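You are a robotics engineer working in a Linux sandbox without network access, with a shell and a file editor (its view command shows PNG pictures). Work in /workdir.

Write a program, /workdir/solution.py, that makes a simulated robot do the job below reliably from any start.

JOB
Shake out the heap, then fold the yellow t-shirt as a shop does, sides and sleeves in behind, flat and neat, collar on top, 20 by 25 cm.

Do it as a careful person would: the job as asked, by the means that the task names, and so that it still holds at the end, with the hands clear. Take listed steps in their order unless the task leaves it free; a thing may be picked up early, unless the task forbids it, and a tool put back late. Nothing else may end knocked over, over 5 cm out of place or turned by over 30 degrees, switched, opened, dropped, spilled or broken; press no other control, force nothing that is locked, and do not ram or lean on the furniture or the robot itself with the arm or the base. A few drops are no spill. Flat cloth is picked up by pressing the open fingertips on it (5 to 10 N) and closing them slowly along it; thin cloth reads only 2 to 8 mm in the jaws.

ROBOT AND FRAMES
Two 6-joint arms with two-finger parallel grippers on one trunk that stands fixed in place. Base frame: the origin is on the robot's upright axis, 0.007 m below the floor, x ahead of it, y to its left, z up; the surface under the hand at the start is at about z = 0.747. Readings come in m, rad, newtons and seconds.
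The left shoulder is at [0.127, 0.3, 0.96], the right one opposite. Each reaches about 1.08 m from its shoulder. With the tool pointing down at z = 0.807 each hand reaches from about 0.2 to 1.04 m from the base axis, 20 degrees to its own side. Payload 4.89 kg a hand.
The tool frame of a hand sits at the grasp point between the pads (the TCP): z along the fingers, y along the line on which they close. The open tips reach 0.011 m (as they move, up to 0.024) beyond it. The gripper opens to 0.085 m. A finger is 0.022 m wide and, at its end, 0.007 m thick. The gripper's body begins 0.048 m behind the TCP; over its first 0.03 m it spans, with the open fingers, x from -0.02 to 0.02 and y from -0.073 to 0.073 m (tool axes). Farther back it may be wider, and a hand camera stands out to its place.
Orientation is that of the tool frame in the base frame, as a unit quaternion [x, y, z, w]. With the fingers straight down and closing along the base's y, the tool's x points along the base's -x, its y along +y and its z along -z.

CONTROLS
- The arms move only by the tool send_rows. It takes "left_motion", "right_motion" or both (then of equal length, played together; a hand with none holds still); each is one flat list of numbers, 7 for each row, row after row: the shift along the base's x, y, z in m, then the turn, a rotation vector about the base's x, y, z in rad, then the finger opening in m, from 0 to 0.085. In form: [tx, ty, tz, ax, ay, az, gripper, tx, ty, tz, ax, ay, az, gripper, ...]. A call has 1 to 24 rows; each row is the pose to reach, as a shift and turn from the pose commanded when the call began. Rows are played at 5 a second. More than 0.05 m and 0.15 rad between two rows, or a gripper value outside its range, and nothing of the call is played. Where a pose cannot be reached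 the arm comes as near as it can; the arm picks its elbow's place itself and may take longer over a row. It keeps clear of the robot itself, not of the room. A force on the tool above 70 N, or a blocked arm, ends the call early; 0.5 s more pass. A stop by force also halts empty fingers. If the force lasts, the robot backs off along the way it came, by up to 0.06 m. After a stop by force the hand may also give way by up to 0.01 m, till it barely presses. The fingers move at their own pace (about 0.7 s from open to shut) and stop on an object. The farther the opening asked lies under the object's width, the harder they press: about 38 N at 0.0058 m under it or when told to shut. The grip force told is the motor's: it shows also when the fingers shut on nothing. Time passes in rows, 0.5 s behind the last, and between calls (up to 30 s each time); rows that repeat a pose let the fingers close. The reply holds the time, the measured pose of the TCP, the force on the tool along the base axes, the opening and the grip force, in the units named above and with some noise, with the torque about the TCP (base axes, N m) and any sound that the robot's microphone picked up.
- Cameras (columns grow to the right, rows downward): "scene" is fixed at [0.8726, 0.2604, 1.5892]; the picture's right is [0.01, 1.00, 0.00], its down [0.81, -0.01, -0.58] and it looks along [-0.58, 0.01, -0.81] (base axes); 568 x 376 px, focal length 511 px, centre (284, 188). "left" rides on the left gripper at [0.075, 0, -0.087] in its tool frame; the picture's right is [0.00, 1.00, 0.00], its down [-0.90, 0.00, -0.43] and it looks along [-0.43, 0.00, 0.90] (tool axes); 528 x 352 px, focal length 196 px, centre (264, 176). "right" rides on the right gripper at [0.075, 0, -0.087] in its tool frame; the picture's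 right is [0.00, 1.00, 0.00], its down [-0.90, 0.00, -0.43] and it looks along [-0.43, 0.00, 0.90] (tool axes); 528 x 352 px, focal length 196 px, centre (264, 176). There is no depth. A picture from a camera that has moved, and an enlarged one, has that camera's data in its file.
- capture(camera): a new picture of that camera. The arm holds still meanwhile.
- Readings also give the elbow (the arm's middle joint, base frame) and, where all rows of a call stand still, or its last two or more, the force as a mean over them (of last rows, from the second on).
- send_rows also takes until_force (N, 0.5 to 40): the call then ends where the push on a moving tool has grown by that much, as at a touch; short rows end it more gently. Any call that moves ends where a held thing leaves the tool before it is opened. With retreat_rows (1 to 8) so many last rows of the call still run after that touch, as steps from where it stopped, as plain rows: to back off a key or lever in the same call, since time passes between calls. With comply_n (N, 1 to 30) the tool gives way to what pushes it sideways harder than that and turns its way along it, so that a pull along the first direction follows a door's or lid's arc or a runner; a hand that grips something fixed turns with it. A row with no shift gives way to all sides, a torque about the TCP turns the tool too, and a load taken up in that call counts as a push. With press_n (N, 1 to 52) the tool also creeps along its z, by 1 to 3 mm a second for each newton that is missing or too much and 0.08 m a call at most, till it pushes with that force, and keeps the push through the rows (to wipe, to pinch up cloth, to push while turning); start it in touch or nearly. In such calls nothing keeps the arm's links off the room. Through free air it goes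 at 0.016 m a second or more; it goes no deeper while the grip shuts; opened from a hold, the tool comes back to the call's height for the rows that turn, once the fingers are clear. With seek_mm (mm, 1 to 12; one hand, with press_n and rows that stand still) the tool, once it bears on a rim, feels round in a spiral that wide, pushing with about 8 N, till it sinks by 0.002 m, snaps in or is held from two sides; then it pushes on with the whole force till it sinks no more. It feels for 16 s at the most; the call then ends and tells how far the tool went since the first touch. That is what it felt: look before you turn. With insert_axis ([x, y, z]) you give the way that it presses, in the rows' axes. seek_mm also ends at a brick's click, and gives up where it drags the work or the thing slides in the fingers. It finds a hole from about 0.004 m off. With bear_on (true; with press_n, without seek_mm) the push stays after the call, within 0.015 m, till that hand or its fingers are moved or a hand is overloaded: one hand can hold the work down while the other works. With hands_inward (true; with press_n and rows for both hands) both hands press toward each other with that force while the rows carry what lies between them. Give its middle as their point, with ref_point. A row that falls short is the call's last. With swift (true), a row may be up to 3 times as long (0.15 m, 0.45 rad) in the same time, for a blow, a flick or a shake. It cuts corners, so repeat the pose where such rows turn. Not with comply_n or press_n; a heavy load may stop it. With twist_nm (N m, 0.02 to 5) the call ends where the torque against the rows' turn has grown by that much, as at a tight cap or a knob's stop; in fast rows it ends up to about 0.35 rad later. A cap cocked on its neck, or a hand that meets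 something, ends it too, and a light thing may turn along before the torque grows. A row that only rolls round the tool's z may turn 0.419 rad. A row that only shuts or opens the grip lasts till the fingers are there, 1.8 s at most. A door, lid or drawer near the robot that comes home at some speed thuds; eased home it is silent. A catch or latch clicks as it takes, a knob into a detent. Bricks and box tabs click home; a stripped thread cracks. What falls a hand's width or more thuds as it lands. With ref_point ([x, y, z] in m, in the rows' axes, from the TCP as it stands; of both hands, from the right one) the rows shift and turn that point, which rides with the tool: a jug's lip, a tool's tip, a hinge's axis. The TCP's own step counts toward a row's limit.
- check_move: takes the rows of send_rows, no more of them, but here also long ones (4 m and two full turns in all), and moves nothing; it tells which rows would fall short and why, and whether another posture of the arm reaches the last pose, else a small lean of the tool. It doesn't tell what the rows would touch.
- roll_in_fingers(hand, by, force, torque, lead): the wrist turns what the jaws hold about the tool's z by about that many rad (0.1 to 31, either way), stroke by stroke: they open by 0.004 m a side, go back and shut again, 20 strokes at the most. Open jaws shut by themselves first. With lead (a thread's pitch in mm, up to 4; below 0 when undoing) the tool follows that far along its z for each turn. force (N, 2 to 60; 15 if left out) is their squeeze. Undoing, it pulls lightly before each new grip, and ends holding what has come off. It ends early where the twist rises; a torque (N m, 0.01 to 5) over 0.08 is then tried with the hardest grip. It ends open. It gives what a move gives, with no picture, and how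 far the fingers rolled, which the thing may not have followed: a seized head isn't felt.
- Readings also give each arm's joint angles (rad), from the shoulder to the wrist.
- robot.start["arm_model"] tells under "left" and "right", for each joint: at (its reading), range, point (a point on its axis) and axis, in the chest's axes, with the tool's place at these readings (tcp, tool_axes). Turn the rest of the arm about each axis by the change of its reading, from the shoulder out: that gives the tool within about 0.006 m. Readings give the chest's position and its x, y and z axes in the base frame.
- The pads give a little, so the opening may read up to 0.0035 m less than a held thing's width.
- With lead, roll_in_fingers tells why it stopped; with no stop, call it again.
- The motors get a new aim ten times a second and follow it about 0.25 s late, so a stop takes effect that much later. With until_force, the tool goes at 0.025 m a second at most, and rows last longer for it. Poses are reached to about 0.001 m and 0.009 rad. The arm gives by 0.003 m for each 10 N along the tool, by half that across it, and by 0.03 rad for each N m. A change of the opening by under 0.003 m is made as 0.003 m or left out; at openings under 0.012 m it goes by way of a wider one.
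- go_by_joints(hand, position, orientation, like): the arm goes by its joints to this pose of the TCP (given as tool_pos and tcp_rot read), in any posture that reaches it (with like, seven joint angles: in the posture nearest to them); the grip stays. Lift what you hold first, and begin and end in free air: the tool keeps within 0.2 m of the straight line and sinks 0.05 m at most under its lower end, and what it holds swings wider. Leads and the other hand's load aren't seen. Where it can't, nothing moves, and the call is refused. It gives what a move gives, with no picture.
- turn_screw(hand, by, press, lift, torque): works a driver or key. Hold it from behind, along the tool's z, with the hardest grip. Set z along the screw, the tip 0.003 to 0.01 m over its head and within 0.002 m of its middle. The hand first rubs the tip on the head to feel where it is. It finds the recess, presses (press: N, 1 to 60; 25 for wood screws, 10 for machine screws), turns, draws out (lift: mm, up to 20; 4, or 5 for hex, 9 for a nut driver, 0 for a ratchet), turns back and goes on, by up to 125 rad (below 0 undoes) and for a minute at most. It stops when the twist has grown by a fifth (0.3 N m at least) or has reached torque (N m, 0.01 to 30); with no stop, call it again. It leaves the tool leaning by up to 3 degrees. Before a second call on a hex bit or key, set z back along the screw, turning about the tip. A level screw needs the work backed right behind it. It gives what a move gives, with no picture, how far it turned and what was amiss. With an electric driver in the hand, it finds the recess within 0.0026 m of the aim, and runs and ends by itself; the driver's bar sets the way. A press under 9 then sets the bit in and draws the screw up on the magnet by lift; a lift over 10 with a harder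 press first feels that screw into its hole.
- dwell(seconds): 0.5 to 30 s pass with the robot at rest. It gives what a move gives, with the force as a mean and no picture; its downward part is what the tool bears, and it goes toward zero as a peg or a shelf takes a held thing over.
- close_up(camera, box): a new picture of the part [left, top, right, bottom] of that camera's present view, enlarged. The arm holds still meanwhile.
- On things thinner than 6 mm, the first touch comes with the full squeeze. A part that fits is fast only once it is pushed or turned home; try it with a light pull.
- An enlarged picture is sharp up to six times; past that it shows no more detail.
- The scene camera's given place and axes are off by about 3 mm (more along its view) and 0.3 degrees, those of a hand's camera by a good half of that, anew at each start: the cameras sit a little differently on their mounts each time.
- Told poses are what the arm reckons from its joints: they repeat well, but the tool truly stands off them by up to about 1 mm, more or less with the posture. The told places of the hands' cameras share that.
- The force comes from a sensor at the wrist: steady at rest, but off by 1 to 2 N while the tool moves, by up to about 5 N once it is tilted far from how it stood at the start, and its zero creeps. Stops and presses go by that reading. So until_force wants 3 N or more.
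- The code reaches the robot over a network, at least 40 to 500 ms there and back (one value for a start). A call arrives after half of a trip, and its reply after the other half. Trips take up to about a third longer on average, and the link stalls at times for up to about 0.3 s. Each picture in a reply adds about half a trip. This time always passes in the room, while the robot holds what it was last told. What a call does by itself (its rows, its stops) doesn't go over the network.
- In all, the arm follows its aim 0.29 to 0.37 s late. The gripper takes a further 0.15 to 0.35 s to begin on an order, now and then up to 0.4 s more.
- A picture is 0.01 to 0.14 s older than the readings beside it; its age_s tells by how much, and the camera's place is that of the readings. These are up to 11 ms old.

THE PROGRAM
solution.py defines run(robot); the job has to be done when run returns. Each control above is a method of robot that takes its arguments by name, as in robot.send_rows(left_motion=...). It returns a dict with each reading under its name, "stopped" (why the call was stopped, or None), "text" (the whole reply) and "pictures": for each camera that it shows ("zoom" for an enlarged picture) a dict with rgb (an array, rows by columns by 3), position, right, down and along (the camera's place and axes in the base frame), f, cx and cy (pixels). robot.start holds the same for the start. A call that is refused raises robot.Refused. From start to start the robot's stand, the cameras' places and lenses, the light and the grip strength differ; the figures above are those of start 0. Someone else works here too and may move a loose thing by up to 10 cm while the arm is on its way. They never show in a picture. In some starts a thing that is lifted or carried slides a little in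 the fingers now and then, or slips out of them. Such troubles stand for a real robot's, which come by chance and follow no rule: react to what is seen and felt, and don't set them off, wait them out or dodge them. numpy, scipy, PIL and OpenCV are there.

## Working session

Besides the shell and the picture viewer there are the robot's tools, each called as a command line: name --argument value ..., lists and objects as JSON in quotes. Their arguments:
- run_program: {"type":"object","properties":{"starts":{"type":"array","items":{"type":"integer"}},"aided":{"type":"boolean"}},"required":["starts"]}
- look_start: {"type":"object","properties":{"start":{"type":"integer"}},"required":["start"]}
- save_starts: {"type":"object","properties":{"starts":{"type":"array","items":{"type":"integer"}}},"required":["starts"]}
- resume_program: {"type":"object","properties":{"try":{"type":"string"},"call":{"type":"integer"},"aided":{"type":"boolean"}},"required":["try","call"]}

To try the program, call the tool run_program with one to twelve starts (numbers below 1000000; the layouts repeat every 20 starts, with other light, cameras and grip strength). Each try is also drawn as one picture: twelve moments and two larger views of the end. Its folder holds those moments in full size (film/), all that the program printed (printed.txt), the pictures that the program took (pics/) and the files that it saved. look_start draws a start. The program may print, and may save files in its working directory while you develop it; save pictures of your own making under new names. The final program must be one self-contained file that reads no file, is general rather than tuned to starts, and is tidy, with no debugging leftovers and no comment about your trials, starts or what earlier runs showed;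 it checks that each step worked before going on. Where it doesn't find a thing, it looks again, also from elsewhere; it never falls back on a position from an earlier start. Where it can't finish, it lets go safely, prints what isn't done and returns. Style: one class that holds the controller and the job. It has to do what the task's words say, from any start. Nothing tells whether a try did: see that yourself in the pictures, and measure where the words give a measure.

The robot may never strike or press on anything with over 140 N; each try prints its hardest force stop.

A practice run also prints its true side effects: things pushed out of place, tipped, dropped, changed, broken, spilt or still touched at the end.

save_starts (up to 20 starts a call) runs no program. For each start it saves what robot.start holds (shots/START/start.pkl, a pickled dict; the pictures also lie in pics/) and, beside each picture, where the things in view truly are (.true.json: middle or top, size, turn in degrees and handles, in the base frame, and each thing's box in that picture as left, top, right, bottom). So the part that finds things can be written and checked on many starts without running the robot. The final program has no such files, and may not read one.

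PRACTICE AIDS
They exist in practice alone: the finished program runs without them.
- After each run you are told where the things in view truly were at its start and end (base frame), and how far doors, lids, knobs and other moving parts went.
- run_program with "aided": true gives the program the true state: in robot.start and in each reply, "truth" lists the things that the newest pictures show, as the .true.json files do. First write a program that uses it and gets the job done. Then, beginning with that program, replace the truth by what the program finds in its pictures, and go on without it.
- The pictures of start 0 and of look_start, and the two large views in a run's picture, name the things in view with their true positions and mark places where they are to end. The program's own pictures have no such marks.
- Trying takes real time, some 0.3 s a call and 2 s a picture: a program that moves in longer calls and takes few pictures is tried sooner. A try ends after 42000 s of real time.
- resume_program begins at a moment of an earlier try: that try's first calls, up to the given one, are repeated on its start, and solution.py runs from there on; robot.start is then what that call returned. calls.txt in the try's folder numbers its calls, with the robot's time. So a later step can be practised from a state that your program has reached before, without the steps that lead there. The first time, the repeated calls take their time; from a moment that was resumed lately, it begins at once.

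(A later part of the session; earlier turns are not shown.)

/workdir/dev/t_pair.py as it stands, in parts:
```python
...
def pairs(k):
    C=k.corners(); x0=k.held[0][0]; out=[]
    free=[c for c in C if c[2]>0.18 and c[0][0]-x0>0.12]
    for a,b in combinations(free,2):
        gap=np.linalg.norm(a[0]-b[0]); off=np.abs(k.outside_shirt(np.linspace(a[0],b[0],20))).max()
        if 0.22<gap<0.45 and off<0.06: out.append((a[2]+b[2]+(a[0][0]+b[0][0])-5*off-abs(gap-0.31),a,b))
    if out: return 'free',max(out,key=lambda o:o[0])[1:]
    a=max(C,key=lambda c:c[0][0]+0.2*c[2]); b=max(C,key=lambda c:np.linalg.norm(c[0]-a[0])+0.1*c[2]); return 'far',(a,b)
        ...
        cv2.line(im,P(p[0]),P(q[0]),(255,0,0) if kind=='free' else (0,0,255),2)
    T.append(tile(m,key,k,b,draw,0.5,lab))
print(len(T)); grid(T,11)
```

View /workdir/dev/o.png

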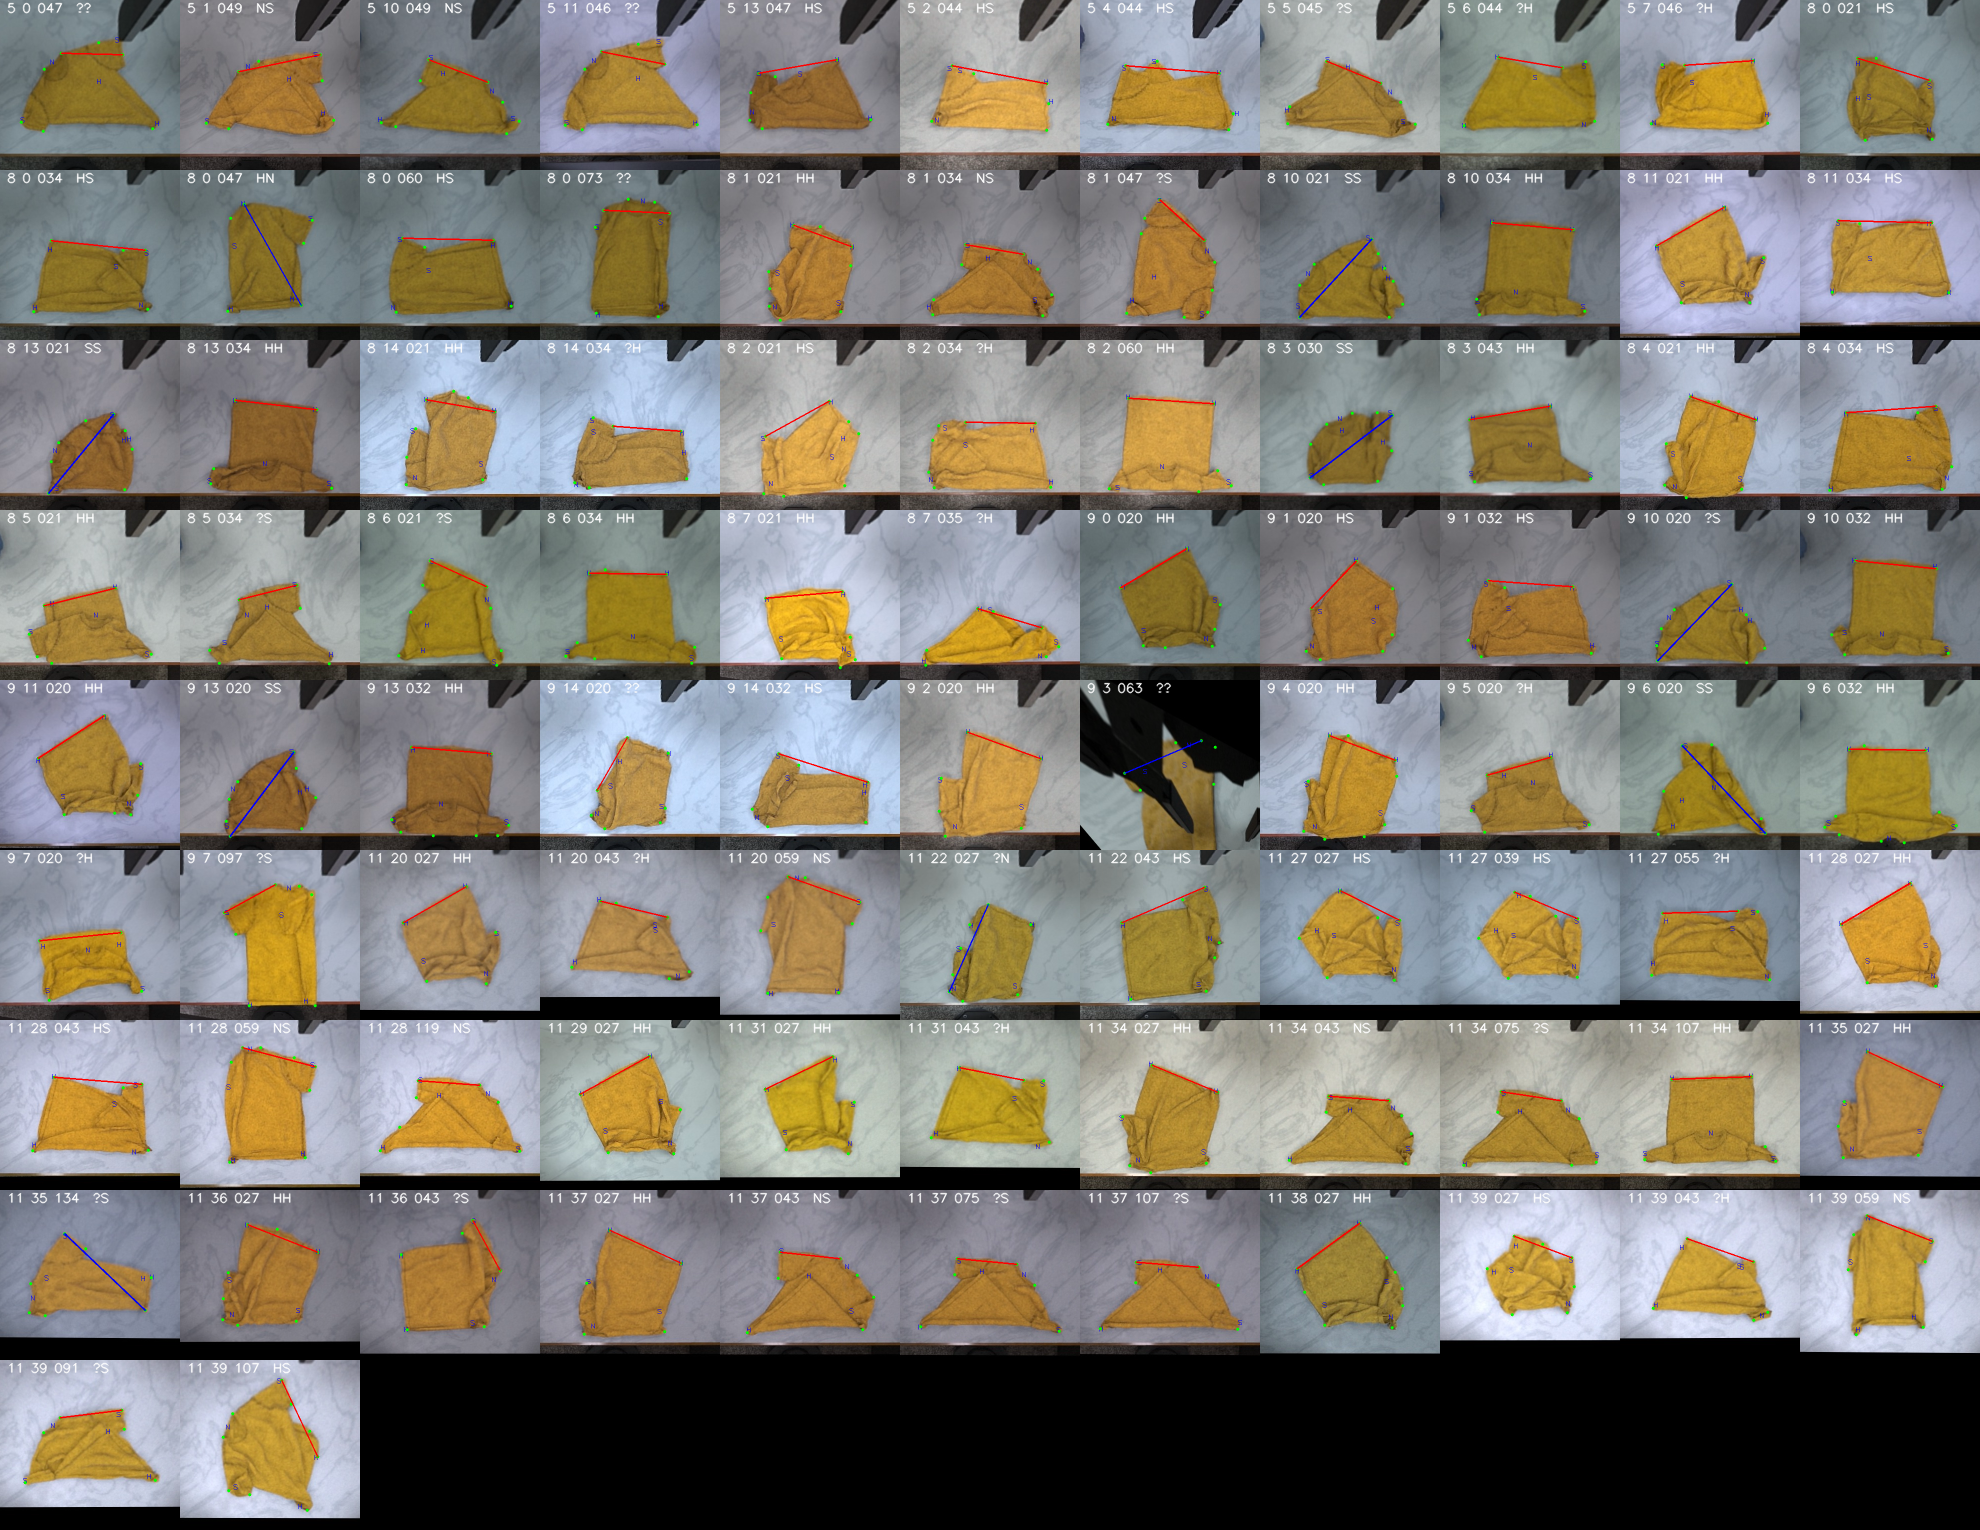

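```bash
cd /workdir && grep -E "^(PACKET|EDGE)" runs/011_*/log.txt | sed 's/runs.011_start//; s/.log.txt//' | awk -F: '{a[$1]=a[$1]" |"$2} END{for(k in a) print k,a[k]}'; grep -B1 -A14 "TRY hem" runs/011_start38/log.txt | cut -c1-260 | tail -22; grep -A3 "until_force': 3.5" runs/011_start38/log.txt runs/011_start27/log.txt -h | cut -c1-250 | grep until; grep -h "^drift" runs/011_*/log.txt | awk '{gsub(/[\[\],]/,""); d=sqrt($3*$3+$4*$4); if(d>0.008||$5>0.05) print}' | sort | uniq -c | head -40
```

```text
20  |EDGE 0.002 0.262 |PACKET 0.475 0.197 0.956 |PACKET 0.241 0.194 0.938 |PACKET 0.247 0.218 0.853 |PACKET 0.25 0.219 0.855
22  |EDGE 0.008 0.259 |PACKET 0.471 0.197 0.932 |PACKET 0.238 0.196 0.933 |PACKET 0.253 0.205 0.908
29  |EDGE 0.003 0.269 |PACKET 0.474 0.202 0.925 |PACKET 0.243 0.198 0.942 |PACKET 0.257 0.198 0.935
31  |EDGE 0.008 0.258 |PACKET 0.46 0.204 0.912 |PACKET 0.247 0.205 0.899 |PACKET 0.254 0.202 0.952
35  |EDGE 0.007 0.263 |PACKET 0.475 0.221 0.859 |PACKET 0.244 0.219 0.86 |PACKET 0.278 0.215 0.818 |PACKET 0.282 0.22 0.814
36  |EDGE 0.005 0.272 |PACKET 0.481 0.2 0.947 |PACKET 0.233 0.198 0.951 |PACKET 0.255 0.205 0.934
38  |EDGE 0.005 0.269 |PACKET 0.475 0.206 0.929 |PACKET 0.232 0.208 0.914 |PACKET 0.255 0.206 0.901
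pinched {'right': (0.0262, 0.0043), 'left': (0.0266, 0.0036)}
#34 real 653 cpu 0.0 sim 51.5 send_rows {'left_motion': 9, 'right_motion': 9, 'swift': True} | l [0.947, 0.1488, 1.2716] F[-0.2, -1.9, -0.8] o0.0032 g46.3 | r [0.9271, -0.122, 1.2707] F[1.9, 0.4, 0.8] o0.004 g10.9
#35 real 698 cpu 0.0 sim 53.8 send_rows {'left_motion': 2, 'right_motion': 2, 'swift': False, 'until_force': 3.5} | l [0.9494, 0.1787, 1.2711] F[0.0, -3.7, -0.1] o0.0032 g45.6 | r [0.9254, -0.1519, 1.271] F[3.1, 1.0, -0.7] o0.004 g11.8
      ! stopped in row 2 (right hand): the force on the tool changed by as much as was asked; the commanded pose now lies on the row's line, as far along as the tool got
#36 real 782 cpu 0.0 sim 57.5 send_rows {'left_motion': 10, 'right_motion': 10, 'swift': True} | l [0.9495, 0.1687, 1.2719] F[-0.2, -2.7, -0.4] o0.0032 g45.8 | r [0.9258, -0.1419, 1.2716] F[3.4, 0.3, -0.4] o0.004 g11.4
--
#61 real 1298 cpu 0.2 sim None check_move {'left_motion': 8, 'right_motion': 8}
TRY hem False room 0.101
  at {'left': [0.15, -0.251, 0.023, -0.14, 0.0, 0.0], 'right': [0.45, -0.297, 0.023, -0.14, 0.0, 0.0]}
#62 real 1298 cpu 0.0 sim None check_move {'left_motion': 2, 'right_motion': 2}
#63 real 1300 cpu 0.0 sim 100.6 send_rows {'left_motion': 6, 'right_motion': 6, 'swift': True} | l [0.3951, -0.1397, 0.9065] F[-0.2, 0.1, 0.9] o0.04 g0.0 | r [0.6903, -0.2094, 0.9046] F[0.0, 0.0, 1.0] o0.0396 g0.0
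#64 real 1301 cpu 0.0 sim None capture {'camera': 'left'}
drift left [0.0, 0.0] 0.012
#65 real 1301 cpu 0.0 sim None capture {'camera': 'right'}
drift right [0.004, -0.004] 0.009
#66 real 1307 cpu 0.0 sim 102.4 send_rows {'left_motion': 3, 'right_motion': 3, 'swift': False} | l [0.3958, -0.141, 0.7757] F[0.0, 0.3, 0.7] o0.04 g0.0 | r [0.6948, -0.2133, 0.7767] F[-0.7, -0.6, 0.8] o0.0396 g0.0
#67 real 1367 cpu 0.0 sim 105.7 send_rows {'left_motion': 7, 'right_motion': 7, 'press_n': 7.0} | l [0.4011, -0.1218, 0.7717] F[0.3, 1.6, 8.8] o0.004 g15.1 | r [0.6994, -0.1942, 0.7716] F[-1.1, -1.5, 5.9] o0.0029 g45.5
pinched {'left': (0.0264, 0.004), 'right': (0.0263, 0.0029)}
#68 real 1438 cpu 0.0 sim 109.0 send_rows {'left_motion': 12, 'right_motion': 12, 'swift': True} | l [0.9472, 0.1579, 1.2706] F[0.7, -2.0, -0.6] o0.0036 g12.7 | r [0.9273, -0.1301, 1.2733] F[2.5, 0.8, -0.3] o0.0029 g45.4
#69 real 1488 cpu 0.0 sim 111.4 send_rows {'left_motion': 2, 'right_motion': 2, 'swift': False, 'until_force': 3.5} | l [0.95, 0.1881, 1.2708] F[-0.4, -5.3, -0.4] o0.0032 g12.3 | r [0.9241, -0.1623, 1.2728] F[2.5, 1.9, 0.1] o0.0029 g46.0
      ! stopped in row 2 (left hand): the force on the tool changed by as much as was asked; the commanded pose now lies on the row's line, as far along as the tool got
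#70 real 1557 cpu 0.0 sim 115.1 send_rows {'left_motion': 10, 'right_motion': 10, 'swift': True} | l [0.9494, 0.1795, 1.2713] F[-0.1, -2.7, -0.7] o0.0032 g12.0 | r [0.9258, -0.1531, 1.2736] F[2.4, 0.9, 0.1] o0.0029 g46.0
#19 real 360 cpu 0.0 sim 25.8 send_rows {'left_motion': 5, 'right_motion': 5, 'swift': False, 'until_force': 3.5} | l [0.9477, 0.1455, 1.2721] F[0.1, -4.0, -0.4] o0.004 g45.4 | r [0.9267, -0.1186, 1.2722] F[2.7, 2.1, -0.1] o0.0029 g45.5
#35 real 698 cpu 0.0 sim 53.8 send_rows {'left_motion': 2, 'right_motion': 2, 'swift': False, 'until_force': 3.5} | l [0.9494, 0.1787, 1.2711] F[0.0, -3.7, -0.1] o0.0032 g45.6 | r [0.9254, -0.1519, 1.271] F[3.1, 1.0, -0.7] o0.004 g11.8
#52 real 1149 cpu 0.0 sim 83.9 send_rows {'left_motion': 2, 'right_motion': 2, 'swift': False, 'until_force': 3.5} | l [0.9512, 0.1935, 1.2708] F[0.0, -5.0, -0.3] o0.004 g14.6 | r [0.9224, -0.1859, 1.2735] F[3.5, 3.1, 0.2] o0.0029 g45.9
#69 real 1488 cpu 0.0 sim 111.4 send_rows {'left_motion': 2, 'right_motion': 2, 'swift': False, 'until_force': 3.5} | l [0.95, 0.1881, 1.2708] F[-0.4, -5.3, -0.4] o0.0032 g12.3 | r [0.9241, -0.1623, 1.2728] F[2.5, 1.9, 0.1] o0.0029 g46.0
#19 real 337 cpu 0.0 sim 27.8 send_rows {'left_motion': 6, 'right_motion': 6, 'swift': False, 'until_force': 3.5} | l [0.9085, 0.3211, 1.2742] F[-1.1, -1.0, 3.4] o0.0032 g33.2 | r [0.953, 0.0465, 1.2723] F[2.6, -2.6, -3.4] o0.0036 g9.2
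#47 real 840 cpu 0.0 sim 69.4 send_rows {'left_motion': 3, 'right_motion': 3, 'swift': False, 'until_force': 3.5} | l [0.8904, 0.4296, 1.271] F[-0.7, -1.5, 1.9] o0.0041 g33.3 | r [0.9712, -0.0624, 1.272] F[0.7, -0.4, -1.8] o0.002 g32.9
#63 real 1183 cpu 0.0 sim 96.3 send_rows {'left_motion': 1, 'right_motion': 1, 'swift': False, 'until_force': 3.5} | l [0.899, 0.3854, 1.2712] F[0.0, -1.8, 2.6] o0.0043 g33.4 | r [0.9609, 0.0026, 1.2728] F[1.5, -1.2, -1.9] o0.0032 g32.2
#80 real 1528 cpu 0.0 sim 121.9 send_rows {'left_motion': 2, 'right_motion': 2, 'swift': False, 'until_force': 3.5} | l [0.9059, 0.3357, 1.2726] F[-0.5, -0.6, 2.5] o0.0032 g32.8 | r [0.9548, 0.0319, 1.2721] F[1.1, -1.2, -2.6] o0.0036 g32.6
#97 real 1855 cpu 0.0 sim 148.4 send_rows {'left_motion': 2, 'right_motion': 2, 'swift': False, 'until_force': 3.5} | l [0.9013, 0.3661, 1.2719] F[-1.0, -0.9, 2.1] o0.0028 g33.3 | r [0.9635, -0.0173, 1.2721] F[0.9, -0.2, -1.9] o0.0032 g33.1
#113 real 2203 cpu 0.0 sim 174.1 send_rows {'left_motion': 1, 'right_motion': 1, 'swift': False, 'until_force': 3.5} | l [0.9021, 0.3661, 1.2721] F[-0.9, -2.0, 2.7] o0.0048 g8.4 | r [0.9642, -0.0175, 1.2713] F[0.9, -0.9, -2.3] o0.0028 g32.6
#129 real 2551 cpu 0.0 sim 202.3 send_rows {'left_motion': 2, 'right_motion': 2, 'swift': False, 'until_force': 3.5} | l [0.8869, 0.4524, 1.2716] F[-1.4, -1.9, 1.4] o0.0036 g10.5 | r [0.975, -0.0836, 1.2733] F[0.7, -0.3, -1.8] o0.0028 g32.9
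      1 drift left -0.002 0.008 0.019
      1 drift left -0.002 0.01 0.021
      1 drift left 0.002 0.002 0.068
      1 drift left 0.002 0.004 0.069
      1 drift left 0.002 0.008 0.015
      1 drift left 0.004 0.004 0.069
      1 drift left 0.004 0.004 0.09
      1 drift right 0.0 0.0 0.064
      1 drift right 0.0 0.0 0.067
      1 drift right 0.006 0.008 0.019
      1 drift right 0.008 0.002 0.008
```

```bash
cd /workdir/dev && python3 - <<'EOF'
s=open('t_pair.py').read()
s=s.replace("""    free=[c for c in C if c[2]>0.18 and c[0][0]-x0>0.12]""","""    big=lambda p:1-2*(np.linalg.norm(k.cloth-p,axis=1)<0.08).sum()*4e-6/(np.pi*0.0064)
    C=[(t,i,big(t)) for t,i,s in C]
    free=[c for c in C if c[2]>0.3 and c[0][0]-x0>0.12]""").replace("-5*off-abs(gap-0.31)","-5*off").replace("if 0.22<gap<0.45","if 0.18<gap<0.47").replace("0.5,lab)","0.5,lab+f' {min(p[2],q[2]):.2f}')")
open('t_pair.py','w').write(s)
EOF
python3 t_pair.py
```

```text
90
```

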